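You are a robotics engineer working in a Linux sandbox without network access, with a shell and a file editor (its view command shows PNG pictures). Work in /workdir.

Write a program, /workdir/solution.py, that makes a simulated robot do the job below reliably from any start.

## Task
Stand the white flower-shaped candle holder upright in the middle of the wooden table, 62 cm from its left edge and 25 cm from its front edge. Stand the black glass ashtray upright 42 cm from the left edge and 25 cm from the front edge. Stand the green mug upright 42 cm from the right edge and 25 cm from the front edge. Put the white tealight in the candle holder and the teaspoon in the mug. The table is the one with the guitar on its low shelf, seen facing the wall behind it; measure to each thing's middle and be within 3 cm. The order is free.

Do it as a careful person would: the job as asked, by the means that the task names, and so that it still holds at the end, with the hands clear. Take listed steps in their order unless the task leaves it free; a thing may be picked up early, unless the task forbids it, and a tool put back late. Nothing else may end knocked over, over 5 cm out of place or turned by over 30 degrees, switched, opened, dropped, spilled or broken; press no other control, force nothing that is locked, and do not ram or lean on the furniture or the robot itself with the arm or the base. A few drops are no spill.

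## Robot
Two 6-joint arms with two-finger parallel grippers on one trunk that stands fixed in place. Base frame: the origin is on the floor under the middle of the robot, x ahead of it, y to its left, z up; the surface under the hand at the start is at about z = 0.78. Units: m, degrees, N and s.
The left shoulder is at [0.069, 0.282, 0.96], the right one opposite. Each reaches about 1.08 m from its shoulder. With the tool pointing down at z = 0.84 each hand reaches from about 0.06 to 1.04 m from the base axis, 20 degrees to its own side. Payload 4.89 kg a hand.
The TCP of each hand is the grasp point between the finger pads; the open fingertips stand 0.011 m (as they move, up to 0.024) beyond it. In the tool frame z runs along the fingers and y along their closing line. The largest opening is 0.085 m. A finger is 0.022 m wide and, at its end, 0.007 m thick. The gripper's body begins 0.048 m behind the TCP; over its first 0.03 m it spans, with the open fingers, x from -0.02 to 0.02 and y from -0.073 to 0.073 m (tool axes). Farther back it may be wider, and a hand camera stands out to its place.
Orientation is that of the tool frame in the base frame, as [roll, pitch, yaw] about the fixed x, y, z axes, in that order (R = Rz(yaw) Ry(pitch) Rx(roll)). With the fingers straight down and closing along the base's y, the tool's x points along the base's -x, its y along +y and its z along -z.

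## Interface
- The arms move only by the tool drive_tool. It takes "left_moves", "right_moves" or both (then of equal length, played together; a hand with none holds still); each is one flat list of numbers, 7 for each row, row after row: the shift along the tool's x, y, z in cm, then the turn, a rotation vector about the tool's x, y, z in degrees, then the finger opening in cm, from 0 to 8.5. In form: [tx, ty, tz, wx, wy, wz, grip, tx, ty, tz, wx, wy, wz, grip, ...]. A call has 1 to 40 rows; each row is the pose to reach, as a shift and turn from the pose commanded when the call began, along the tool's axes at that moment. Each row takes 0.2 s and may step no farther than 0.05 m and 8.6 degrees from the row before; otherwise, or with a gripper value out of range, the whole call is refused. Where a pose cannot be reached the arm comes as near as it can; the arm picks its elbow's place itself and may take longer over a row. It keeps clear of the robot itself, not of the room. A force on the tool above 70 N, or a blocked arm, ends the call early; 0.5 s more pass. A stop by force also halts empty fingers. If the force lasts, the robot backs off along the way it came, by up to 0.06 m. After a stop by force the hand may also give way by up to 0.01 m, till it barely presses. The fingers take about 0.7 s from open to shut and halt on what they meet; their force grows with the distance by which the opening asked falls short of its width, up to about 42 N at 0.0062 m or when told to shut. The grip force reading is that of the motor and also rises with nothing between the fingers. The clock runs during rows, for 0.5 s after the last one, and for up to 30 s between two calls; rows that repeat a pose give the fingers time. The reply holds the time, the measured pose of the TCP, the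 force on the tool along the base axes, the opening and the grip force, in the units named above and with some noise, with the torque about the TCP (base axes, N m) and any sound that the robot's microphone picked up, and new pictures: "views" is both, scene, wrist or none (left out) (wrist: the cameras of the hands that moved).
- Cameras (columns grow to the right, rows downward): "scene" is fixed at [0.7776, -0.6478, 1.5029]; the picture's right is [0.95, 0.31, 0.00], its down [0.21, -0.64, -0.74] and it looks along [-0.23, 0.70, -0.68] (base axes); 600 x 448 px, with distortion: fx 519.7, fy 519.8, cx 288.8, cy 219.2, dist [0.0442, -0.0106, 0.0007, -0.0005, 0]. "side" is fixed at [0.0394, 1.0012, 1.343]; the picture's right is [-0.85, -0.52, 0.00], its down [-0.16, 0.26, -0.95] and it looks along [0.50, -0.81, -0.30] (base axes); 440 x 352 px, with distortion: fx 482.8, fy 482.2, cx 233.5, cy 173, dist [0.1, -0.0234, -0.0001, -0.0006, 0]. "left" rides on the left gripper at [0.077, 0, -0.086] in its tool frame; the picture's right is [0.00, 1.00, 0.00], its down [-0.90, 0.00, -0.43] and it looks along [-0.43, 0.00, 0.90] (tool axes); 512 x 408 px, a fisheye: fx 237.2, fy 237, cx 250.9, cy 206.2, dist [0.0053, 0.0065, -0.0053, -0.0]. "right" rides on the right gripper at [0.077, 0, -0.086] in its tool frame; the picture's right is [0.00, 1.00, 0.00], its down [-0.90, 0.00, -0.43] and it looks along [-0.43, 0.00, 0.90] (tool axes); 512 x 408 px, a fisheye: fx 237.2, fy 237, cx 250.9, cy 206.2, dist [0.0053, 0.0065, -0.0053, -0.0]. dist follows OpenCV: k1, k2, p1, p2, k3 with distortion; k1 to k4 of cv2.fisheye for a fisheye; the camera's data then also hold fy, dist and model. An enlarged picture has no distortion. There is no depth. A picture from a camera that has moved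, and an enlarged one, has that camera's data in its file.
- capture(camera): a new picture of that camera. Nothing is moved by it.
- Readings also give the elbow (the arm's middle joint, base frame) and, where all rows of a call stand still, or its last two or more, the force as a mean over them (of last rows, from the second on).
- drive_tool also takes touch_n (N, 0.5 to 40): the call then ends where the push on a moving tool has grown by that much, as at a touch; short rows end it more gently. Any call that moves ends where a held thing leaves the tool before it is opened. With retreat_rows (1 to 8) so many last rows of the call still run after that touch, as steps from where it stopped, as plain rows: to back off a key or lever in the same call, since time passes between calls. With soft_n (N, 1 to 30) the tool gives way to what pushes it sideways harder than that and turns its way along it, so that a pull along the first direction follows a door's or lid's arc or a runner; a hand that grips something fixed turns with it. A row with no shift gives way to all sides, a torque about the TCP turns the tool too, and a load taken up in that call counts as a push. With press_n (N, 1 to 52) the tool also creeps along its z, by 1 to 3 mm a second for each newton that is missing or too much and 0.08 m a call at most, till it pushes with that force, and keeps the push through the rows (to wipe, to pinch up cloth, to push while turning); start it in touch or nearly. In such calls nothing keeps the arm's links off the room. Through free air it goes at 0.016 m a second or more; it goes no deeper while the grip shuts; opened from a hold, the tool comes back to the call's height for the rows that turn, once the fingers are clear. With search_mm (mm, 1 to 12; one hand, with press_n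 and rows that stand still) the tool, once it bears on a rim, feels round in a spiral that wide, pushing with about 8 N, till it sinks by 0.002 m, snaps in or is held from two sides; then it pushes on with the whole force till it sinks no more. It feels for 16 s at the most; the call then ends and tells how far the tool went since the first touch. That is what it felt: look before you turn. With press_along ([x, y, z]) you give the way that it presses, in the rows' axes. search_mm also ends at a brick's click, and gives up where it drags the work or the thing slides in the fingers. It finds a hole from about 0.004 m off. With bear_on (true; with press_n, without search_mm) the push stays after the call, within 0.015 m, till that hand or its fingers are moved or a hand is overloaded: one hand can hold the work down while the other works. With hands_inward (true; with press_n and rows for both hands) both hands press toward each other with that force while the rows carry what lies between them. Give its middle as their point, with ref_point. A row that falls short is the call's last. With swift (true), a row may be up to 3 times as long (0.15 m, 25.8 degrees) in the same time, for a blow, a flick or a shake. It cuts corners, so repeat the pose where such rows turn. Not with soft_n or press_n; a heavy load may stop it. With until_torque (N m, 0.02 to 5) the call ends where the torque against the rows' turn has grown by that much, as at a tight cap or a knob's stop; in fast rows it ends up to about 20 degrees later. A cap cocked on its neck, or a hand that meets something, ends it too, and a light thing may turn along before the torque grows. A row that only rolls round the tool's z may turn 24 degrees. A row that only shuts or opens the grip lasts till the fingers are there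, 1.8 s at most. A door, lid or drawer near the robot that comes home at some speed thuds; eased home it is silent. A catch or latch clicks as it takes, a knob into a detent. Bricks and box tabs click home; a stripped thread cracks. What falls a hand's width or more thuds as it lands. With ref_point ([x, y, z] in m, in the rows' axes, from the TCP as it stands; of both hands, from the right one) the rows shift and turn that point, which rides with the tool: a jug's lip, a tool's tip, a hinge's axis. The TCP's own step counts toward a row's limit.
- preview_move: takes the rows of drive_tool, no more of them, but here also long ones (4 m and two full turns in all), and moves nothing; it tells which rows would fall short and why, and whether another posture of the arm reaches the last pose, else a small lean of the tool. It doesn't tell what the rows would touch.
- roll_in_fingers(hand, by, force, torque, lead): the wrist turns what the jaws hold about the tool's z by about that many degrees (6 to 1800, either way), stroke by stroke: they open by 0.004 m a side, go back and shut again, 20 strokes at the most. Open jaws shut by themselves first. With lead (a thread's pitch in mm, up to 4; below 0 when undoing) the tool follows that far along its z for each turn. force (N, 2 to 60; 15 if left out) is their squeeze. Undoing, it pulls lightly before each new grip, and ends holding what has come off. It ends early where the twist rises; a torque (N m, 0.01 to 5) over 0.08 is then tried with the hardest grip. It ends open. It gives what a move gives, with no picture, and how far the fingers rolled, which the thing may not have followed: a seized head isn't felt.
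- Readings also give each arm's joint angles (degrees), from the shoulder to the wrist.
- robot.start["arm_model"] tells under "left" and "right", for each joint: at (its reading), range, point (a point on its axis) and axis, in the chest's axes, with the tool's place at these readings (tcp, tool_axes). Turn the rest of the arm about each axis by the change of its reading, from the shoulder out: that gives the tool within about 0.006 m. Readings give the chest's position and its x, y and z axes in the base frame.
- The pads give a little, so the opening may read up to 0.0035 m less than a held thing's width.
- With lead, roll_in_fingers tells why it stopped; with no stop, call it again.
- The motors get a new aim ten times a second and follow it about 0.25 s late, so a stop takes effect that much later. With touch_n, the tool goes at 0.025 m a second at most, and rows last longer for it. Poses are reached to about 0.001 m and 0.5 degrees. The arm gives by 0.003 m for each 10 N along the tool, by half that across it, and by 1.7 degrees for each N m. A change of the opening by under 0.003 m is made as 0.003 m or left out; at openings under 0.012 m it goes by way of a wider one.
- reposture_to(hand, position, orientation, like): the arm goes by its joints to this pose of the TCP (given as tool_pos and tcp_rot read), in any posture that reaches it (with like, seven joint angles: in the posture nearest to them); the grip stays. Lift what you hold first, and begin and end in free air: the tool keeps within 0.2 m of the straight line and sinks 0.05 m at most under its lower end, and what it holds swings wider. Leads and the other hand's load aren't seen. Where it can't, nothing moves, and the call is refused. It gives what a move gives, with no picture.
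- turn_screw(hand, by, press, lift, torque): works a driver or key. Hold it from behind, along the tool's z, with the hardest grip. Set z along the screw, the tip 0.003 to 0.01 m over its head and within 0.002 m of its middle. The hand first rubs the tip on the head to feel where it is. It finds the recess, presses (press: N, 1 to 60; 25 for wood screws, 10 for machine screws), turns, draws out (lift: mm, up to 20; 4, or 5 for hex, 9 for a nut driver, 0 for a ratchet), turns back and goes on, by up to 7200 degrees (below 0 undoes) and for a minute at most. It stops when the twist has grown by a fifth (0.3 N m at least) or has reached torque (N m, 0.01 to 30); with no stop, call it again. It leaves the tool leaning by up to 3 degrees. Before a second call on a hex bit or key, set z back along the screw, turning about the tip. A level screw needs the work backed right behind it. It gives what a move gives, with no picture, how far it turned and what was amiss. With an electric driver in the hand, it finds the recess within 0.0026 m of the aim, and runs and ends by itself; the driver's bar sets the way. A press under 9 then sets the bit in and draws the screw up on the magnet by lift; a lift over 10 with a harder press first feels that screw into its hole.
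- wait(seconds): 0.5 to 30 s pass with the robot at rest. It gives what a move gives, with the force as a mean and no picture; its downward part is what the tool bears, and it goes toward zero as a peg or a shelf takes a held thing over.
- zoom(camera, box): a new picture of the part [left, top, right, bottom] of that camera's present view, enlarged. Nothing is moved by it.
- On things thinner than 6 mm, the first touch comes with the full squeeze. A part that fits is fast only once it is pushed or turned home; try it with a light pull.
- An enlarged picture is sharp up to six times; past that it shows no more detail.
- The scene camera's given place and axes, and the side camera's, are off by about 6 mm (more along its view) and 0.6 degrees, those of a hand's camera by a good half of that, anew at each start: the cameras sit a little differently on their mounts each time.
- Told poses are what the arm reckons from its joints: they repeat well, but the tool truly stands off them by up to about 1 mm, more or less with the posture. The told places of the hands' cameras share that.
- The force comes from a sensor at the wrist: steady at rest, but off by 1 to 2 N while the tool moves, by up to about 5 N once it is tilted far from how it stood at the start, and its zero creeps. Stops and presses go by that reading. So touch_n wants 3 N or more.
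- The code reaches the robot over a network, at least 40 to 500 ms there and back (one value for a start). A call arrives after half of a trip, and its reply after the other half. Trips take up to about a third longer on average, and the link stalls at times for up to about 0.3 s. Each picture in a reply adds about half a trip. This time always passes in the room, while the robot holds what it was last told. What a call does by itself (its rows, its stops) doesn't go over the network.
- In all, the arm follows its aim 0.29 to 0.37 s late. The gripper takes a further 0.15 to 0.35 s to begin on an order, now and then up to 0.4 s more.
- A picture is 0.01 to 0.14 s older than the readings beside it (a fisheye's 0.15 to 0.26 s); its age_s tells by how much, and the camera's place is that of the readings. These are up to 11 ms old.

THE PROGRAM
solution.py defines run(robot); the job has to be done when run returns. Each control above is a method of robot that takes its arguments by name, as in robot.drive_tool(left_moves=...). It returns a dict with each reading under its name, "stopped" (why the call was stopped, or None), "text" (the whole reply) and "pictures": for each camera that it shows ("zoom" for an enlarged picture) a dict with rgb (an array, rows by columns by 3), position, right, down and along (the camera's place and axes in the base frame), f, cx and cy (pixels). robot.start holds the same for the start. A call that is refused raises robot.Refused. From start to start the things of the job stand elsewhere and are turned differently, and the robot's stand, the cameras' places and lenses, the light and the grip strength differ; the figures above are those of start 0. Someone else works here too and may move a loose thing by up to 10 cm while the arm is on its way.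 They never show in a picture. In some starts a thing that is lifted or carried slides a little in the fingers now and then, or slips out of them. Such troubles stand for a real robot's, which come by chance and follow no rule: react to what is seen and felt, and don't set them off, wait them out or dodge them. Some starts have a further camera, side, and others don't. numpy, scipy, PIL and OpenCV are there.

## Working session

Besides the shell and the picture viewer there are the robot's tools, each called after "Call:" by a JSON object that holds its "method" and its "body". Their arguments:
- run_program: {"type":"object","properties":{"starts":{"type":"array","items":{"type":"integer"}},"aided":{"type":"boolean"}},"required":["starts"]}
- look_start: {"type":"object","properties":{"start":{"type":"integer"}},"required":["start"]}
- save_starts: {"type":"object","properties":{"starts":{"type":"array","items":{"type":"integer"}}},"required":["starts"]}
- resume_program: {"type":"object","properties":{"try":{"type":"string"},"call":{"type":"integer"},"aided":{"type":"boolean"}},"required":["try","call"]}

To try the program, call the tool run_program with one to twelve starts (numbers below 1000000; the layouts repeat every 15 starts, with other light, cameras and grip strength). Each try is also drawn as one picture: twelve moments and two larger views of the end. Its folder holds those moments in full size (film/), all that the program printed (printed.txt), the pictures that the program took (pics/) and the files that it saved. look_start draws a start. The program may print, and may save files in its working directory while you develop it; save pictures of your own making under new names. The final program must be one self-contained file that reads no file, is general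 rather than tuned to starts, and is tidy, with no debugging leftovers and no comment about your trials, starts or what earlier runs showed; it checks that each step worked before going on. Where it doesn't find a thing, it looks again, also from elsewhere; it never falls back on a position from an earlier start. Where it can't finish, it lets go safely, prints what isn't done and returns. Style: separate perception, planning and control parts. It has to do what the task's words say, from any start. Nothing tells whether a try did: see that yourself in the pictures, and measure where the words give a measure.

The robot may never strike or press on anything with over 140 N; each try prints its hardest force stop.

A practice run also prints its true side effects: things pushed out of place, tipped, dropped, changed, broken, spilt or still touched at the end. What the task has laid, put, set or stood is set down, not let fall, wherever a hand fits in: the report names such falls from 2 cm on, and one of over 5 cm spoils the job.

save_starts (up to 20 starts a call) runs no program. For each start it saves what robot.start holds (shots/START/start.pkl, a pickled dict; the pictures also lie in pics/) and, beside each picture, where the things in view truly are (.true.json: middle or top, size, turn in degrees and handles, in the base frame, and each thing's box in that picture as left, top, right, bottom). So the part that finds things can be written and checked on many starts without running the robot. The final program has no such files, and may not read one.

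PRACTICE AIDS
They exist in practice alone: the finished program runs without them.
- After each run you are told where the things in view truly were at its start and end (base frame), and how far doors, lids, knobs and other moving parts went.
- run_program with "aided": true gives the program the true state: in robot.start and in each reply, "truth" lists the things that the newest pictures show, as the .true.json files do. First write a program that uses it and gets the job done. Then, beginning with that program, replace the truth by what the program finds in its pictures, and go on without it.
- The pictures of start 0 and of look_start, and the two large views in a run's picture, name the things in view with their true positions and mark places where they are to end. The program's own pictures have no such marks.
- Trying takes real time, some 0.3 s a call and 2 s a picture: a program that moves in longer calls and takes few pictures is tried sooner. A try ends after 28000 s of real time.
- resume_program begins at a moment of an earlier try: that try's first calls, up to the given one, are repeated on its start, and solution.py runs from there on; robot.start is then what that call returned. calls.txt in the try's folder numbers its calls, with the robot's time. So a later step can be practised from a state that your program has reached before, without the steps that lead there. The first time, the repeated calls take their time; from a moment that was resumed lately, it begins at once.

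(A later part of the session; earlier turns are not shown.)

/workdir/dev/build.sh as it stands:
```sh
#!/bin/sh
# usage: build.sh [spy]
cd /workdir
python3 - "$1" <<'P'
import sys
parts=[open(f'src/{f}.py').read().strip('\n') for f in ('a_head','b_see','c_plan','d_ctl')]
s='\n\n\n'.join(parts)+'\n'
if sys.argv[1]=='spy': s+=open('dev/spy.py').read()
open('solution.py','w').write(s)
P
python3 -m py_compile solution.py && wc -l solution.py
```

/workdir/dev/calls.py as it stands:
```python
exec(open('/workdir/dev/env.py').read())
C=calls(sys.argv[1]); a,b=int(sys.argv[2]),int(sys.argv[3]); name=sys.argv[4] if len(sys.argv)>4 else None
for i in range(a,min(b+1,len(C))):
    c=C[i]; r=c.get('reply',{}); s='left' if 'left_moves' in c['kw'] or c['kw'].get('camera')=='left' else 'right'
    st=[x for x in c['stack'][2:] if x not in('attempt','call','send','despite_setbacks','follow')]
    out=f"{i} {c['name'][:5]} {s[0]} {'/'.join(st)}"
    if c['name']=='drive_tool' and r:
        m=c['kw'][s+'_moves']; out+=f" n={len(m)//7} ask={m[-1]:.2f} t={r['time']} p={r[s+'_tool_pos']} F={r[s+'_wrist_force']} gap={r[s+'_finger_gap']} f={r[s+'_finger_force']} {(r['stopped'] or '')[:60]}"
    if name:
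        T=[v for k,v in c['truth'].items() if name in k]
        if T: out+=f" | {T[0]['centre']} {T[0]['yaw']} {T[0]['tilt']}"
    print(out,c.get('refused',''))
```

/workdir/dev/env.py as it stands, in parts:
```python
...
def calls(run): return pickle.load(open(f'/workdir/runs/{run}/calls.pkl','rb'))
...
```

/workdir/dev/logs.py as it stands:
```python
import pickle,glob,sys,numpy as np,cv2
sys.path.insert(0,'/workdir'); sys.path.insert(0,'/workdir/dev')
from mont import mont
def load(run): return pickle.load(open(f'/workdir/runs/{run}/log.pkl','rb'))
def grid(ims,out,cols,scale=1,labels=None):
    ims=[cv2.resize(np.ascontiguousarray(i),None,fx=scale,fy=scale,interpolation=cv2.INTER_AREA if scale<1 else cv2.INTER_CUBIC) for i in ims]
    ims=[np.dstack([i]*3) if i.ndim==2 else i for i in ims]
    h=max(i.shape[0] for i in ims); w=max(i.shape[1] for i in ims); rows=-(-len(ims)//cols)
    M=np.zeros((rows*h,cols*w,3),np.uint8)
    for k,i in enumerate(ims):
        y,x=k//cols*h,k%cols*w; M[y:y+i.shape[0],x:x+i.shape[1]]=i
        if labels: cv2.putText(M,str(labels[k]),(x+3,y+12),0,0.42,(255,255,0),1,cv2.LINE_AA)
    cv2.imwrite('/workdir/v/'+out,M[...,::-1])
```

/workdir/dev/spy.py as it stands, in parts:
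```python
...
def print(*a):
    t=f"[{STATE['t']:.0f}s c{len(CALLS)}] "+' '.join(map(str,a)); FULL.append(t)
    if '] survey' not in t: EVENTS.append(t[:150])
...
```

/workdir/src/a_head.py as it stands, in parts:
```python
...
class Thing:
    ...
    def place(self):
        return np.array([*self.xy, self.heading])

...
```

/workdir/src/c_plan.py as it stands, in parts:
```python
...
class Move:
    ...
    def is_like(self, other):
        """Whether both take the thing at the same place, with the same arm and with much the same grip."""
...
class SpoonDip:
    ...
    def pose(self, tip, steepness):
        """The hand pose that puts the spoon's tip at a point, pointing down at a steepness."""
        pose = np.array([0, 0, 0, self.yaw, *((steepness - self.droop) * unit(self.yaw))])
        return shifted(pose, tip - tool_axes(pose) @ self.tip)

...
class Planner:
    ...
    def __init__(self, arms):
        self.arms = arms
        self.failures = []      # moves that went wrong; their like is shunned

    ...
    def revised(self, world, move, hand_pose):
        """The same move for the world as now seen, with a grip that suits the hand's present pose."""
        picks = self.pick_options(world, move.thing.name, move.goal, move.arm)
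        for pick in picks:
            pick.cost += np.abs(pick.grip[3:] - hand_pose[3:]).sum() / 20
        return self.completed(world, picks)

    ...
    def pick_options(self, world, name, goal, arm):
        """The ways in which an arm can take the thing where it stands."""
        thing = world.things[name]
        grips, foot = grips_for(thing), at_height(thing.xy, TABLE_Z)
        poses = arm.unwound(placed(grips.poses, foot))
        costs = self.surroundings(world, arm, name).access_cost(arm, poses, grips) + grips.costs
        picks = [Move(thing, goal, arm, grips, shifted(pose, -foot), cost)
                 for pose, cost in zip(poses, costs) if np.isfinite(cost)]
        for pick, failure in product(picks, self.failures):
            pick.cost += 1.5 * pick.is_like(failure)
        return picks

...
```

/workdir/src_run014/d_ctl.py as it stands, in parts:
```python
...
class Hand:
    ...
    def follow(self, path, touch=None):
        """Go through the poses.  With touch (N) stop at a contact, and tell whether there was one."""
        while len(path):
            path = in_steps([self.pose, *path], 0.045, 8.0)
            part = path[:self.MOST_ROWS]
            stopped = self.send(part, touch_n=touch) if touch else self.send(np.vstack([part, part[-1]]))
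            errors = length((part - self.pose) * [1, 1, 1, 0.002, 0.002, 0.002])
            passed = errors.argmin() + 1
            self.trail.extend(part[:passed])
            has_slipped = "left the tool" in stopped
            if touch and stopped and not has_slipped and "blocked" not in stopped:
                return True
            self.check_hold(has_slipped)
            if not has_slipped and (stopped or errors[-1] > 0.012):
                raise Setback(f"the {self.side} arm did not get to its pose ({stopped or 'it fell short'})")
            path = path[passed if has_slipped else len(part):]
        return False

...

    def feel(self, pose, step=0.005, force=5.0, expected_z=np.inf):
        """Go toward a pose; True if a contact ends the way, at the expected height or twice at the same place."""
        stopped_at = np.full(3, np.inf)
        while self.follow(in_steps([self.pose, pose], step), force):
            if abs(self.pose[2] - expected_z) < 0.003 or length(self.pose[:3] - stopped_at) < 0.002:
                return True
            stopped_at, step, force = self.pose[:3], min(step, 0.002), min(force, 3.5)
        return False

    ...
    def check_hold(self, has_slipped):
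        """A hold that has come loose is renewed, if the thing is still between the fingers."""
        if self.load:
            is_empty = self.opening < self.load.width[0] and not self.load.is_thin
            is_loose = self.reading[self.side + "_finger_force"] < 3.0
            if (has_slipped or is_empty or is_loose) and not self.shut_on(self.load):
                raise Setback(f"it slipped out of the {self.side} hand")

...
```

```bash
cd /workdir && cp dev/solution_v1.py solution.py; python3 dev/calls.py 017_start1008 46 52 teaspoon; echo; python3 dev/calls.py 017_start1010 62 69 "candle holder"; echo; python3 dev/calls.py 017_start2017 45 51 teaspoon; echo;  python3 dev/calls.py 017_start2017 133 140 tealight; echo; python3 dev/calls.py 017_start3018 34 40 teaspoon; echo;  python3 dev/calls.py 017_start6021 15 21 teaspoon
```

```text
46 drive r work/carry/go n=4 ask=0.00 t=94.9 p=[0.6889, 0.1318, 0.8267] F=[-0.7, 0.2, -1.0] gap=0.0076 f=27.8  | [0.669, 0.148, 0.807] 140.0 15 
47 drive r work/carry n=33 ask=0.00 t=96.4 p=[0.7068, 0.0866, 0.8276] F=[-0.8, 0.8, 0.0] gap=0.0 f=19.8 stopped in row 5 (right hand): the held thing left the tool; | [0.68, 0.134, 0.787] 140.0 13 
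48 drive r work/carry/check_hold/shut_on/set_opening n=1 ask=0.00 t=97.3 p=[0.7068, 0.0865, 0.8275] F=[-0.7, 0.7, -0.1] gap=0.0 f=19.9  | [0.68, 0.134, 0.787] 140.0 13 
49 drive r work/let_go/set_opening n=1 ask=1.30 t=98.7 p=[0.7068, 0.0865, 0.8275] F=[-0.7, 0.4, -0.2] gap=0.0129 f=0.0  | [0.68, 0.134, 0.787] 140.0 13 
50 drive r work/let_go/go n=6 ask=1.30 t=100.7 p=[0.7198, 0.0776, 0.8748] F=[-0.6, 0.5, -1.0] gap=0.0129 f=0.0  | [0.68, 0.134, 0.787] 140.0 13 
51 drive r work/survey/survey/travel n=18 ask=8.50 t=105.1 p=[0.6248, -0.3732, 1.1792] F=[-0.6, 0.5, -0.2] gap=0.0848 f=0.1  | [0.68, 0.134, 0.787] 140.0 13 
52 drive l work/survey/survey/travel n=9 ask=8.50 t=107.7 p=[0.6274, 0.1677, 1.1791] F=[-0.2, 0.3, 0.2] gap=0.0851 f=0.0  | [0.68, 0.134, 0.787] 140.0 13 

62 drive l work/carry n=23 ask=7.46 t=137.8 p=[0.7882, -0.093, 0.8276] F=[4.7, 0.0, -1.0] gap=0.0772 f=16.5  | [0.787, -0.097, 0.826] 177.0 0 
63 drive l work/set_down/go n=2 ask=7.46 t=139.1 p=[0.7895, -0.0924, 0.8272] F=[4.9, 0.0, -0.6] gap=0.0772 f=16.0  | [0.788, -0.096, 0.826] 177.0 0 
64 drive l work/set_down/lower_to/feel n=18 ask=7.46 t=142.7 p=[0.79, -0.0919, 0.7995] F=[4.6, 0.1, 0.3] gap=0.0724 f=0.0 stopped in row 15 (left hand): the held thing left the tool; | [0.788, -0.099, 0.805] 174.0 0 
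65 drive l work/set_down/lower_to/feel/check_hold/shut_on/set_opening n=1 ask=0.00 t=144.6 p=[0.79, -0.0919, 0.7987] F=[4.8, 0.7, 0.4] gap=0.0653 f=26.7  | [0.787, -0.101, 0.805] 170.0 1 
66 drive l work/let_go/set_opening n=1 ask=8.50 t=146.2 p=[0.79, -0.0919, 0.7992] F=[4.5, 0.2, 1.3] gap=0.0852 f=0.0  | [0.787, -0.101, 0.805] 169.0 0 
67 drive l work/let_go/go n=9 ask=8.50 t=148.9 p=[0.8065, -0.0315, 0.8407] F=[4.3, -0.9, -0.1] gap=0.0852 f=0.1  | [0.787, -0.101, 0.805] 169.0 0 
68 drive l work/survey/survey/travel n=24 ask=8.50 t=154.6 p=[0.6283, 0.1723, 1.1799] F=[-0.7, 0.6, 0.1] gap=0.0852 f=0.0  | [0.787, -0.101, 0.805] 169.0 0 
69 drive r work/survey/survey/travel n=7 ask=8.50 t=156.9 p=[0.6278, -0.3673, 1.1794] F=[0.7, 0.1, -1.1] gap=0.0852 f=0.1  | [0.787, -0.101, 0.805] 169.0 0 

45 drive r work/take/take/grasp/grasp/shut_on/set_opening n=1 ask=0.00 t=101.8 p=[0.5442, -0.0809, 0.8068] F=[-0.5, -1.4, -1.0] gap=0.0076 f=29.7  | [0.572, -0.084, 0.787] -7.0 12 
46 drive r work/carry/go n=4 ask=0.00 t=103.4 p=[0.5436, -0.0802, 0.8264] F=[0.0, -2.2, -1.5] gap=0.0 f=23.9 stopped in row 4 (right hand): the held thing left the tool; | [0.569, -0.086, 0.787] -8.0 5 
47 drive r work/carry/go/check_hold/shut_on/set_opening n=1 ask=0.00 t=104.5 p=[0.5436, -0.0802, 0.8262] F=[-0.1, -2.0, -1.8] gap=0.0 f=24.0  | [0.569, -0.086, 0.787] -8.0 5 
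48 drive r work/let_go/set_opening n=1 ask=1.30 t=105.9 p=[0.5436, -0.0802, 0.8263] F=[0.0, -1.8, -1.5] gap=0.0128 f=0.0  | [0.569, -0.086, 0.787] -8.0 5 
49 drive r work/let_go/go n=6 ask=1.30 t=107.9 p=[0.5171, -0.078, 0.8681] F=[-0.1, -1.3, -1.4] gap=0.0128 f=0.0  | [0.569, -0.086, 0.787] -8.0 5 
50 drive r work/survey/survey/travel n=32 ask=8.50 t=115.2 p=[0.5767, -0.3716, 1.1798] F=[-0.1, -0.1, 0.2] gap=0.0848 f=0.1  | [0.569, -0.086, 0.787] -8.0 5 
51 drive l work/survey/survey/travel n=8 ask=8.50 t=117.7 p=[0.5765, 0.1679, 1.1793] F=[0.0, 0.2, 0.5] gap=0.0853 f=0.0  | [0.569, -0.086, 0.787] -8.0 5 

133 drive r work/carry/go n=4 ask=0.00 t=301.5 p=[0.5132, 0.1591, 0.8247] F=[-0.8, 0.4, -0.7] gap=0.038 f=29.4  | [0.515, 0.16, 0.808] 71.0 0 
134 drive r work/carry n=37 ask=0.00 t=305.2 p=[0.665, 0.0723, 0.8253] F=[-1.1, -0.4, 0.4] gap=0.0111 f=1.9 stopped in row 16 (right hand): the held thing left the tool | [0.634, 0.093, 0.787] 80.0 0 
135 drive r work/carry/check_hold/shut_on/set_opening n=1 ask=0.00 t=306.2 p=[0.665, 0.0723, 0.8253] F=[-1.1, 0.2, 0.7] gap=0.0 f=22.8  | [0.634, 0.093, 0.787] 80.0 0 
136 drive r work/let_go/set_opening n=1 ask=1.30 t=307.7 p=[0.665, 0.0723, 0.8253] F=[-1.0, 0.1, 0.3] gap=0.0128 f=0.1  | [0.634, 0.093, 0.787] 80.0 0 
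137 drive r work/let_go/go n=6 ask=1.30 t=309.7 p=[0.6651, 0.0723, 0.8756] F=[0.1, 0.1, 0.6] gap=0.0128 f=0.0  | [0.634, 0.093, 0.787] 80.0 0 
138 drive r work/survey/survey/travel n=18 ask=8.50 t=314.1 p=[0.5781, -0.3724, 1.1796] F=[-0.4, 0.7, 0.2] gap=0.0853 f=0.0  | [0.634, 0.093, 0.787] 80.0 0 
139 drive l work/survey/survey/travel n=9 ask=8.50 t=316.8 p=[0.5774, 0.1672, 1.1794] F=[0.2, 0.2, 0.4] gap=0.0853 f=0.0  | [0.634, 0.093, 0.787] 80.0 0 
140 captu l work/survey/survey/survey/overview/picture | [0.634, 0.093, 0.787] 80.0 0 

34 drive r work/carry/go n=4 ask=0.00 t=76.9 p=[0.6246, 0.0726, 0.8271] F=[1.1, -0.5, 0.0] gap=0.0076 f=31.0  | [0.604, 0.088, 0.807] 141.0 0 
35 drive r work/carry n=31 ask=0.00 t=80.2 p=[0.7136, -0.0472, 0.8271] F=[1.4, 0.1, 0.1] gap=0.0 f=23.6 stopped in row 13 (right hand): the held thing left the tool | [0.675, -0.008, 0.787] 149.0 5 
36 drive r work/carry/check_hold/shut_on/set_opening n=1 ask=0.00 t=81.5 p=[0.7135, -0.0472, 0.8272] F=[1.4, 0.1, 0.4] gap=0.0 f=24.0  | [0.675, -0.008, 0.787] 149.0 5 
37 drive r work/let_go/set_opening n=1 ask=1.30 t=83.0 p=[0.7135, -0.0472, 0.8272] F=[1.4, 0.2, 0.2] gap=0.0127 f=0.0  | [0.675, -0.008, 0.787] 149.0 5 
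38 drive r work/let_go/go n=6 ask=1.30 t=85.2 p=[0.7268, -0.0548, 0.8744] F=[0.8, -0.3, -0.3] gap=0.0127 f=0.0  | [0.675, -0.008, 0.787] 149.0 5 
39 drive r work/survey/survey/travel n=15 ask=8.50 t=89.2 p=[0.6276, -0.3724, 1.1809] F=[-0.7, -0.4, -0.2] gap=0.0853 f=0.1  | [0.675, -0.008, 0.787] 149.0 5 
40 drive l work/survey/survey/travel n=9 ask=8.50 t=91.9 p=[0.6272, 0.168, 1.1792] F=[-1.3, 1.6, 0.0] gap=0.0853 f=0.0  | [0.675, -0.008, 0.787] 149.0 5 

15 drive l work/take/take/grasp/grasp/shut_on/set_opening n=1 ask=0.00 t=50.0 p=[0.6171, 0.2112, 0.8067] F=[-0.1, 0.5, 0.1] gap=0.0075 f=24.5  | [0.619, 0.186, 0.787] -87.0 2 
16 drive l work/carry/go n=4 ask=0.00 t=51.6 p=[0.6162, 0.2115, 0.8273] F=[-0.5, 0.3, -0.2] gap=0.0 f=18.1 stopped in row 4 (left hand): the held thing left the tool;  | [0.618, 0.189, 0.787] -87.0 0 
17 drive l work/carry/go/check_hold/shut_on/set_opening n=1 ask=0.00 t=52.4 p=[0.6162, 0.2115, 0.8272] F=[-0.5, 0.0, 0.0] gap=0.0 f=18.0  | [0.618, 0.189, 0.787] -87.0 0 
18 drive l work/let_go/set_opening n=1 ask=1.30 t=53.7 p=[0.6162, 0.2115, 0.8272] F=[-0.2, 0.4, -0.1] gap=0.0129 f=0.1  | [0.618, 0.189, 0.787] -87.0 0 
19 drive l work/let_go/go n=6 ask=1.30 t=55.5 p=[0.6153, 0.227, 0.8747] F=[-0.5, 0.4, -0.4] gap=0.0129 f=0.1  | [0.618, 0.189, 0.787] -87.0 0 
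20 drive l work/survey/survey/travel n=20 ask=8.50 t=60.2 p=[0.6787, 0.2234, 1.1798] F=[0.5, 0.4, -0.7] gap=0.0852 f=0.0  | [0.618, 0.189, 0.787] -87.0 0 
21 drive r work/survey/survey/travel n=8 ask=8.50 t=62.5 p=[0.6769, -0.3159, 1.179] F=[-0.2, 0.6, -0.1] gap=0.0852 f=0.0  | [0.618, 0.189, 0.787] -87.0 0 
```

```bash
cd /workdir && python3 - <<'E'
p='src/d_ctl.py'; s=open(p).read()
old=s[s.index("            has_slipped = \"left the tool\" in stopped\n"):s.index("            self.check_hold(has_slipped)\n")]
new='''            has_slipped = "left the tool" in stopped
            is_set_down = has_slipped and self.load and self.pose[2] < self.trail[0][2]
            is_touching = stopped and not has_slipped and "blocked" not in stopped
            if touch and (is_touching or is_set_down):
                return True
'''
s=s.replace(old,new)
s=s.replace('''    def feel(self, pose, step=0.005, force=5.0, expected_z=np.inf):
        """Go toward a pose; True if a contact ends the way, at the expected height or twice at the same place."""
''','''    def feel(self, pose, step=0.005, force=5.0, expected_z=-np.inf):
        """Go toward a pose; True if a contact ends the way, as low as expected or twice at the same place."""
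''')
s=s.replace("if abs(self.pose[2] - expected_z) < 0.003 or length","if self.pose[2] < expected_z + 0.003 or length")
open(p,'w').write(s)
p='src/c_plan.py'; s=open(p).read()
s=s.replace('''        for pick, failure in product(picks, self.failures):
            pick.cost += 1.5 * pick.is_like(failure)
''','''        for pick in picks:
            pick.cost += 0.7 * sum(pick.is_like(failure) for failure in self.failures) ** 2
''')
s=s.replace("        self.failures = []      # moves that went wrong; their like is shunned","        self.failures = []      # moves that went wrong; the more often, the more their like is shunned")
open(p,'w').write(s)
E
sed -n 45,90p src/d_ctl.py
python3 - <<'E'
exec(open('/workdir/dev/env.py').read())
# how the lowering ended in the logged tries: height against the expected one
from collections import defaultdict
R=defaultdict(list)
for p in sorted(glob.glob('/workdir/runs/01[3-7]*')):
    if not os.path.exists(p+'/calls.pkl'): continue
    r=os.path.basename(p); C=calls(r); z0=None; seq=[]
    for i,c in enumerate(C):
        if c['name']!='drive_tool' or 'reply' not in c: continue
        side='left' if 'left_moves' in c['kw'] else 'right'; rep=c['reply']; z=rep[side+'_tool_pos'][2]
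        if 'grasp' in c['stack']: z0=z; gap=rep[side+'_finger_gap']; seq=[]
        if 'lower_to' in c['stack'] and 'set_down' in c['stack']: seq.append(round((z-z0)*1000,1))
        if 'let_go' in c['stack'] and seq:
            k='holder' if gap>0.06 else 'tealight' if gap>0.03 else 'ashtray' if gap>0.009 else 'mug/spoon'
            R[k].append(seq); seq=[]
for k,v in R.items(): print(k,len(v),'first stop',np.percentile([s[0] for s in v],[0,5,50,95,100]),'last',np.percentile([s[-1] for s in v],[0,5,50,95,100]), [s for s in v if len(s)>1 and abs(s[0]-s[-1])>1.5][:8])
E
```

```text
        rows = np.column_stack([shifts, turns, np.full(len(poses), self.asked_opening * 100)])
        self.reading = self.call("drive_tool", **{self.side + "_moves": rows.ravel().tolist()}, **options)
        return self.reading["stopped"] or ""

    def follow(self, path, touch=None):
        """Go through the poses.  With touch (N) stop at a contact, and tell whether there was one."""
        while len(path):
            path = in_steps([self.pose, *path], 0.045, 8.0)
            part = path[:self.MOST_ROWS]
            stopped = self.send(part, touch_n=touch) if touch else self.send(np.vstack([part, part[-1]]))
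            errors = length((part - self.pose) * [1, 1, 1, 0.002, 0.002, 0.002])
            passed = errors.argmin() + 1
            self.trail.extend(part[:passed])
            has_slipped = "left the tool" in stopped
            is_set_down = has_slipped and self.load and self.pose[2] < self.trail[0][2]
            is_touching = stopped and not has_slipped and "blocked" not in stopped
            if touch and (is_touching or is_set_down):
                return True
            self.check_hold(has_slipped)
            if not has_slipped and (stopped or errors[-1] > 0.012):
                raise Setback(f"the {self.side} arm did not get to its pose ({stopped or 'it fell short'})")
            path = path[passed if has_slipped else len(part):]
        return False

    def go(self, pose, step=0.02):
        self.follow(in_steps([self.pose, pose], step))

    def travel(self, pose):
        self.follow(self.arm.travel_path(self.pose, pose))

    def feel(self, pose, step=0.005, force=5.0, expected_z=-np.inf):
        """Go toward a pose; True if a contact ends the way, as low as expected or twice at the same place."""
        stopped_at = np.full(3, np.inf)
        while self.follow(in_steps([self.pose, pose], step), force):
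            if self.pose[2] < expected_z + 0.003 or length(self.pose[:3] - stopped_at) < 0.002:
                return True
            stopped_at, step, force = self.pose[:3], min(step, 0.002), min(force, 3.5)
        return False

    def lower_to(self, z):
        """Feel the way straight down to about a height; True if the hand or its load comes to rest."""
        return self.feel(shifted(self.pose, UP * (z - 0.015 - self.pose[2])), 0.002, 3.0, z)

    def set_opening(self, opening):
        self.asked_opening = opening
        self.send(self.pose[None])
mug/spoon 63 first stop [-0.5  -0.38  1.2   2.59  6.  ] last [-0.5  -0.38  1.2   2.59  5.8 ] []
holder 45 first stop [-7.5  -1.34 -0.3   0.18 11.6 ] last [-8.3  -1.34 -0.3   0.18 11.3 ] []
tealight 44 first stop [49.5   49.6   50.    54.285 55.2  ] last [49.5   49.6   50.    54.285 55.2  ] []
ashtray 44 first stop [-0.4  -0.1   0.15  3.88 21.9 ] last [-0.4  -0.1   0.15  3.78 21.1 ] []
```

```bash
cd /workdir && cat > dev/thigh.py <<'E'
exec(open('/workdir/dev/env.py').read())
for p in sorted(glob.glob('/workdir/runs/01[2-9]*')+glob.glob('/workdir/runs/02*')):
    if not os.path.exists(p+'/calls.pkl'): continue
    r=os.path.basename(p); C=calls(r); z0=None; seq=[]
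    for i,c in enumerate(C):
        if c['name']!='drive_tool' or 'reply' not in c: continue
        side='left' if 'left_moves' in c['kw'] else 'right'; rep=c['reply']; z=rep[side+'_tool_pos'][2]
        if 'grasp' in c['stack']: z0=z; gap=rep[side+'_finger_gap']; seq=[]; i0=i
        if 'lower_to' in c['stack'] and 'set_down' in c['stack']: seq.append(round((z-z0)*1000,1))
        if 'let_go' in c['stack'] and seq:
            k='holder' if gap>0.06 else 'tealight' if gap>0.03 else 'ashtray' if gap>0.009 else 'mug/spoon'
            if (seq[-1]-(50 if k=='tealight' and seq[-1]>30 else 0))>3.5: print(r,i0,i,k,seq)
            seq=[]
E
python3 dev/thigh.py
```

```text
013_start22 31 37 holder [11.6, 11.3]
013_start23 91 99 tealight [55.2, 55.2]
013_start30 30 36 ashtray [4.0, 3.9]
014_start39 13 19 mug/spoon [6.0, 5.8]
014_start42 77 83 ashtray [21.9, 21.1]
015_start70 91 98 tealight [55.0, 55.0]
017_start2017 154 161 tealight [54.6, 54.6]
017_start2017 176 182 ashtray [6.2, 6.0]
```

```bash
cd /workdir && python3 dev/calls.py 014_start42 77 86 ashtray; echo; python3 dev/calls.py 013_start22 31 39 "candle holder"; echo; python3 dev/calls.py 017_start2017 176 184 ashtray; echo; python3 dev/calls.py 017_start2017 154 163 tealight; echo; python3 dev/calls.py 014_start39 13 21 mug
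```

```text
77 drive l work/take/take/grasp/grasp/shut_on/set_opening n=1 ask=0.00 t=142.2 p=[0.6461, 0.4133, 0.823] F=[0.5, -0.5, 0.3] gap=0.0103 f=30.5  | [0.645, 0.371, 0.802] -144.0 0 
78 drive l work/carry/go n=4 ask=0.00 t=143.7 p=[0.6468, 0.4133, 0.8416] F=[0.4, -0.1, -3.8] gap=0.0108 f=30.4  | [0.645, 0.371, 0.804] -144.0 1 
79 drive l work/carry n=26 ask=0.00 t=149.6 p=[0.8373, 0.1919, 0.8459] F=[0.3, 0.1, -3.7] gap=0.0103 f=31.0  | [0.836, 0.149, 0.805] -144.0 1 
80 drive l work/set_down/go n=2 ask=0.00 t=150.8 p=[0.838, 0.1909, 0.8459] F=[0.0, 0.3, -3.4] gap=0.0103 f=30.4  | [0.836, 0.148, 0.805] -144.0 2 
81 drive l work/set_down/lower_to/feel n=19 ask=0.00 t=151.9 p=[0.8382, 0.1906, 0.8449] F=[-0.1, 0.9, -1.9] gap=0.0103 f=31.0 stopped in row 3 (left hand): the force on the tool changed  | [0.837, 0.148, 0.804] -144.0 1 
82 drive l work/set_down/lower_to/feel n=19 ask=0.00 t=153.1 p=[0.8383, 0.1909, 0.8441] F=[0.4, -0.2, -3.1] gap=0.0103 f=30.9 stopped in row 3 (left hand): the force on the tool changed  | [0.837, 0.148, 0.803] -144.0 1 
83 drive l work/let_go/set_opening n=1 ask=3.60 t=154.7 p=[0.8383, 0.191, 0.8444] F=[0.2, 0.2, 0.1] gap=0.036 f=0.1  | [0.837, 0.148, 0.802] -144.0 0 
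84 drive l work/let_go/go n=6 ask=3.60 t=156.6 p=[0.8381, 0.1911, 0.895] F=[0.4, 0.1, -0.2] gap=0.036 f=0.2  | [0.837, 0.148, 0.802] -144.0 0 
85 drive l work/survey/survey/travel n=11 ask=8.50 t=159.5 p=[0.678, 0.2175, 1.1796] F=[0.6, 0.6, -1.0] gap=0.0847 f=0.0  | [0.837, 0.148, 0.802] -144.0 0 
86 drive r work/survey/survey/travel n=8 ask=8.50 t=161.9 p=[0.6768, -0.3215, 1.1797] F=[-0.7, -0.4, -0.4] gap=0.0852 f=0.1  | [0.837, 0.148, 0.802] -144.0 0 

31 drive l work/take/take/grasp/grasp/shut_on/set_opening n=1 ask=0.00 t=74.1 p=[0.8111, 0.3076, 0.8069] F=[0.1, -0.2, -1.8] gap=0.0773 f=21.8  | [0.814, 0.311, 0.805] -18.0 1 
32 drive l work/carry/go n=4 ask=7.43 t=76.6 p=[0.811, 0.3077, 0.8269] F=[0.1, 0.0, -3.4] gap=0.078 f=17.4  | [0.811, 0.306, 0.819] -18.0 20 
33 drive l work/carry n=36 ask=7.43 t=84.9 p=[0.732, -0.0988, 0.8246] F=[0.4, 0.1, -2.9] gap=0.078 f=16.9  | [0.731, -0.1, 0.817] -48.0 20 
34 drive l work/set_down/go n=2 ask=7.43 t=86.3 p=[0.733, -0.0993, 0.8243] F=[0.1, 0.2, -2.9] gap=0.078 f=16.8  | [0.732, -0.1, 0.817] -48.0 20 
35 drive l work/set_down/lower_to/feel n=17 ask=7.43 t=88.5 p=[0.7332, -0.0994, 0.8185] F=[-0.4, -0.5, -1.6] gap=0.078 f=16.8 stopped in row 6 (left hand): the force on the tool changed  | [0.732, -0.1, 0.811] -48.0 20 
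36 drive l work/set_down/lower_to/feel n=14 ask=7.43 t=89.9 p=[0.733, -0.0996, 0.8182] F=[-0.1, -0.1, -1.4] gap=0.0775 f=16.5 stopped in row 3 (left hand): the force on the tool changed  | [0.732, -0.1, 0.811] -47.0 19 
37 drive l work/let_go/set_opening n=1 ask=8.50 t=91.6 p=[0.7331, -0.0994, 0.8183] F=[-0.1, -0.2, -1.8] gap=0.0851 f=0.0  | [0.729, -0.102, 0.808] -48.0 10 
38 drive l work/let_go/go n=9 ask=8.50 t=94.4 p=[0.6782, -0.131, 0.859] F=[-0.2, -0.3, -1.8] gap=0.0851 f=0.0  | [0.722, -0.104, 0.805] -42.0 0 
39 drive l work/survey/survey/travel n=32 ask=8.50 t=101.8 p=[0.5793, 0.1743, 1.1805] F=[0.3, -0.3, -0.7] gap=0.0851 f=0.1  | [0.722, -0.104, 0.805] -42.0 0 

176 drive l work/take/take/grasp/grasp/shut_on/set_opening n=1 ask=0.00 t=378.0 p=[0.7887, 0.5064, 0.8234] F=[0.3, -0.8, 1.0] gap=0.0115 f=29.8  | [0.787, 0.464, 0.802] 111.0 0 
177 drive l work/carry/go n=4 ask=0.00 t=379.6 p=[0.7893, 0.5068, 0.8427] F=[0.6, -0.9, -3.5] gap=0.0115 f=30.0  | [0.788, 0.464, 0.822] 111.0 1 
178 drive l work/carry n=32 ask=0.00 t=386.9 p=[0.7363, 0.1407, 0.8445] F=[0.4, -0.7, -3.1] gap=0.0105 f=29.8  | [0.735, 0.098, 0.818] 108.0 1 
179 drive l work/set_down/go n=2 ask=0.00 t=388.1 p=[0.7375, 0.1412, 0.8444] F=[0.6, -0.8, -3.2] gap=0.0105 f=29.6  | [0.736, 0.099, 0.818] 108.0 1 
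180 drive l work/set_down/lower_to/feel n=18 ask=0.00 t=390.7 p=[0.7378, 0.1408, 0.8296] F=[0.2, -0.3, -2.3] gap=0.0105 f=29.7 stopped in row 9 (left hand): the force on the tool changed  | [0.737, 0.098, 0.803] 108.0 1 
181 drive l work/set_down/lower_to/feel n=11 ask=0.00 t=392.0 p=[0.7379, 0.1408, 0.8294] F=[0.6, -0.6, -1.3] gap=0.0105 f=30.4 stopped in row 3 (left hand): the force on the tool changed  | [0.737, 0.098, 0.803] 108.0 1 
182 drive l work/let_go/set_opening n=1 ask=3.60 t=393.4 p=[0.7379, 0.1409, 0.8294] F=[0.0, -0.6, 0.8] gap=0.0359 f=0.1  | [0.737, 0.098, 0.802] 108.0 0 
183 drive l work/let_go/go n=6 ask=3.60 t=395.4 p=[0.7377, 0.1409, 0.8792] F=[0.2, -0.6, 0.4] gap=0.0359 f=0.0  | [0.737, 0.098, 0.802] 108.0 0 
184 drive l work/survey/survey/travel n=12 ask=8.50 t=398.7 p=[0.5767, 0.1667, 1.1805] F=[0.8, -0.3, 0.9] gap=0.0853 f=0.1  | [0.737, 0.098, 0.802] 108.0 0 

154 drive r work/take/take/grasp/grasp/shut_on/set_opening n=1 ask=0.00 t=339.2 p=[0.6322, 0.0907, 0.8047] F=[-0.4, 0.5, 0.9] gap=0.0372 f=29.5  | [0.634, 0.092, 0.788] 80.0 0 
155 drive r work/carry/go n=4 ask=0.00 t=340.8 p=[0.6322, 0.0912, 0.8249] F=[-0.3, 0.7, 0.1] gap=0.0372 f=29.9  | [0.635, 0.093, 0.808] 80.0 0 
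156 drive r work/carry n=25 ask=0.00 t=346.6 p=[0.7784, -0.0814, 0.8749] F=[0.1, -0.1, 0.9] gap=0.0367 f=29.2  | [0.781, -0.08, 0.853] 81.0 0 
157 captu r work/carry/look_again/close_look/close_view/picture | [0.781, -0.08, 0.853] 81.0 0 
158 drive r work/set_down/go n=5 ask=0.00 t=348.8 p=[0.736, -0.1037, 0.8751] F=[0.7, -0.2, 1.0] gap=0.0367 f=29.2  | [0.738, -0.102, 0.853] 82.0 0 
159 drive r work/set_down/lower_to/feel n=18 ask=0.00 t=351.6 p=[0.7357, -0.1038, 0.8593] F=[-0.1, 0.5, 2.3] gap=0.0367 f=29.9 stopped in row 10 (right hand): the force on the tool change | [0.738, -0.102, 0.837] 82.0 0 
160 drive r work/set_down/lower_to/feel n=10 ask=0.00 t=352.8 p=[0.7357, -0.1038, 0.8593] F=[-0.1, 0.4, 3.1] gap=0.0367 f=29.3 stopped in row 3 (right hand): the force on the tool changed | [0.738, -0.102, 0.837] 82.0 0 
161 drive r work/let_go/set_opening n=1 ask=6.00 t=354.4 p=[0.7357, -0.1038, 0.8593] F=[-0.5, 0.5, 1.5] gap=0.0601 f=0.0  | [0.738, -0.102, 0.837] 82.0 0 
162 drive r work/let_go/go n=6 ask=6.00 t=356.5 p=[0.7358, -0.1036, 0.9089] F=[-0.8, 0.0, 0.7] gap=0.0601 f=0.0  | [0.738, -0.102, 0.837] 82.0 0 
163 drive r work/survey/survey/travel n=14 ask=8.50 t=360.1 p=[0.5775, -0.3728, 1.1806] F=[-0.8, 0.7, 0.6] gap=0.0848 f=0.1  | [0.738, -0.102, 0.837] 82.0 0 

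13 drive r work/take/take/grasp/grasp/shut_on/set_opening n=1 ask=0.00 t=22.7 p=[0.6018, 0.0063, 0.8673] F=[-0.3, -0.8, 1.0] gap=0.0057 f=36.1  | [0.611, -0.047, 0.828] -89.0 0 
14 drive r work/carry/go n=4 ask=0.00 t=24.4 p=[0.6013, 0.0072, 0.8867] F=[0.7, -0.3, -4.2] gap=0.0057 f=35.5  | [0.611, -0.044, 0.841] -88.0 2 
15 drive r work/carry n=27 ask=0.00 t=30.8 p=[0.7815, -0.1552, 0.8874] F=[-0.2, 0.1, -3.8] gap=0.0057 f=35.6  | [0.791, -0.207, 0.842] -88.0 2 
16 drive r work/set_down/go n=2 ask=0.00 t=32.0 p=[0.7815, -0.1551, 0.8876] F=[-0.5, 0.1, -3.6] gap=0.0057 f=35.2  | [0.791, -0.207, 0.842] -88.0 2 
17 drive r work/set_down/lower_to/feel n=18 ask=0.00 t=34.8 p=[0.7824, -0.1558, 0.8733] F=[0.3, 0.0, -2.8] gap=0.0057 f=35.8 stopped in row 10 (right hand): the force on the tool change | [0.792, -0.208, 0.828] -88.0 2 
18 drive r work/set_down/lower_to/feel n=11 ask=0.00 t=36.1 p=[0.7824, -0.1556, 0.8731] F=[0.1, -0.4, -2.4] gap=0.0057 f=35.8 stopped in row 3 (right hand): the force on the tool changed | [0.792, -0.208, 0.828] -88.0 1 
19 drive r work/let_go/set_opening n=1 ask=3.60 t=37.8 p=[0.7825, -0.1557, 0.8732] F=[0.3, -0.3, -0.4] gap=0.0359 f=0.1  | [0.792, -0.207, 0.827] -88.0 0 
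20 drive r work/let_go/go n=6 ask=3.60 t=39.9 p=[0.7817, -0.1557, 0.923] F=[0.6, -0.7, -0.4] gap=0.0359 f=0.1  | [0.792, -0.207, 0.827] -88.0 0 
21 drive r work/survey/survey/travel n=10 ask=8.50 t=42.8 p=[0.6316, -0.2723, 1.1792] F=[0.4, -0.4, 0.0] gap=0.0853 f=0.1  | [0.792, -0.207, 0.827] -88.0 0 
```

```bash
cd /workdir && dev/build.sh && awk 'length>120{print FILENAME": "FNR": "length}' solution.py; cp solution.py dev/solution_v2.py; md5sum solution.py; grep -n "#" solution.py | grep -v "# ====" | cut -c1-170
```

```text
1583 solution.py
a477f56231ca5325a3b4a3ed03a1a923  solution.py
22:# The job, its things and the hand
29:# Where each vessel belongs: (side edge, distance from it, distance from the front edge).
34:GOOD_ENOUGH = {HOLDER: 0.016, ASHTRAY: 0.016, MUG: 0.012}     # a vessel seen this near its mark is left alone
37:TABLE_SIZE = np.array([0.50, 1.24])     # depth and width: the holder's mark is its middle
40:MUG_HANDLE_REACH = 0.077    # from the mug's axis to the end of its handle
111:    heading: float = 0.0    # the way the mug's handle or the spoon's bowl points
112:    inside: bool = False    # it lies in its vessel
167:    clutter: np.ndarray = field(default_factory=lambda: np.zeros((0, 4)))   # posts, as those of a thing
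180:# Perception
182:# A colour is three logarithms: green over red, blue over red, and brightness.
183:# A thing is found by laying its outline over a picture and comparing the colours
184:# just inside and just outside it, which holds up under shadow, glare and tinted light.
192:# Outer walls as (radius, height) from the foot up.
201:# How well an outline has to match in the overview, and close up, where the hand hides and shades it.
308:# ---- outlines ---------------------------------------------------------------
315:    cue: np.ndarray = None      # how its colour differs from what lies around it
316:    turn_step: float = 0.0      # degrees in which its heading is searched; none for a round one
346:    BOWL, HANDLE = 20, 14       # points round the bowl, and along each side of the handle
442:# ---- finding things ---------------------------------------------------------
688:# Planning
691:CARRY_HEIGHT = 0.02         # between a carried thing and the table
692:HOVER_HEIGHT = 0.14         # of the grasp point over the table, for a close look
694:LEAST_GAP = 0.006           # between the robot and anything it is not to touch
697:# Where the cameras look from, as (distance before the table's middle, distance to the arm's side).
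735:# ---- the arms and what is in their way --------------------------------------
751:    LEAST_BEND, MOST_BEND = 16.0, 152.0     # of the elbow
752:    LEAST_WRIST_ANGLE = 25.0                # between the tool and the elbow's axis
912:# ---- grips --------------------------------------------------------------------
919:    opening: float          # of the fingers on the way in and out
920:    width: tuple            # the range of the opening when they hold it
921:    run_up: float = 0.05    # length of the last straight stretch along the fingers
922:    ease: float = None      # for a flat thing: the fingers feel for the table and rise by this before they shut
923:    slack: float = None     # for a tapering thing: the fingers may not follow it farther than this
924:    is_thin: bool = False   # if it turns flat between the fingers, they read as shut on nothing
961:    # (lean toward the bowl, distance behind the spoon's middle, cost)
984:# ---- moves --------------------------------------------------------------------
1001:    grip: np.ndarray            # the chosen hand pose, counted from the thing
1003:    target: np.ndarray = None   # where the thing's axis ends
1004:    turn: float = 0.0           # by which the thing is turned on the way
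1005:    path: np.ndarray = None     # of the hand, from over the pick to over the waiting spot
1063:        self.droop = bearing((axes.T @ way)[::2])       # of the spoon under an upright hand
1093:    AWKWARD = 2.5       # if the spoon's move would cost more, it is better laid elsewhere while there is room
1097:        self.failures = []      # moves that went wrong; the more often, the more their like is shunned
1105:    # ---- what to do next ------------------------------------------------------
1191:    # ---- one move -------------------------------------------------------------
1271:    # ---- the carry ------------------------------------------------------------
1313:# Control
1319:    MOST_ROWS = 39              # and one to settle
1326:        self.load = None        # the grips of the thing that is held
1327:        self.trail = []         # the poses passed since it was taken
1487:    # ---- one move -------------------------------------------------------------
```

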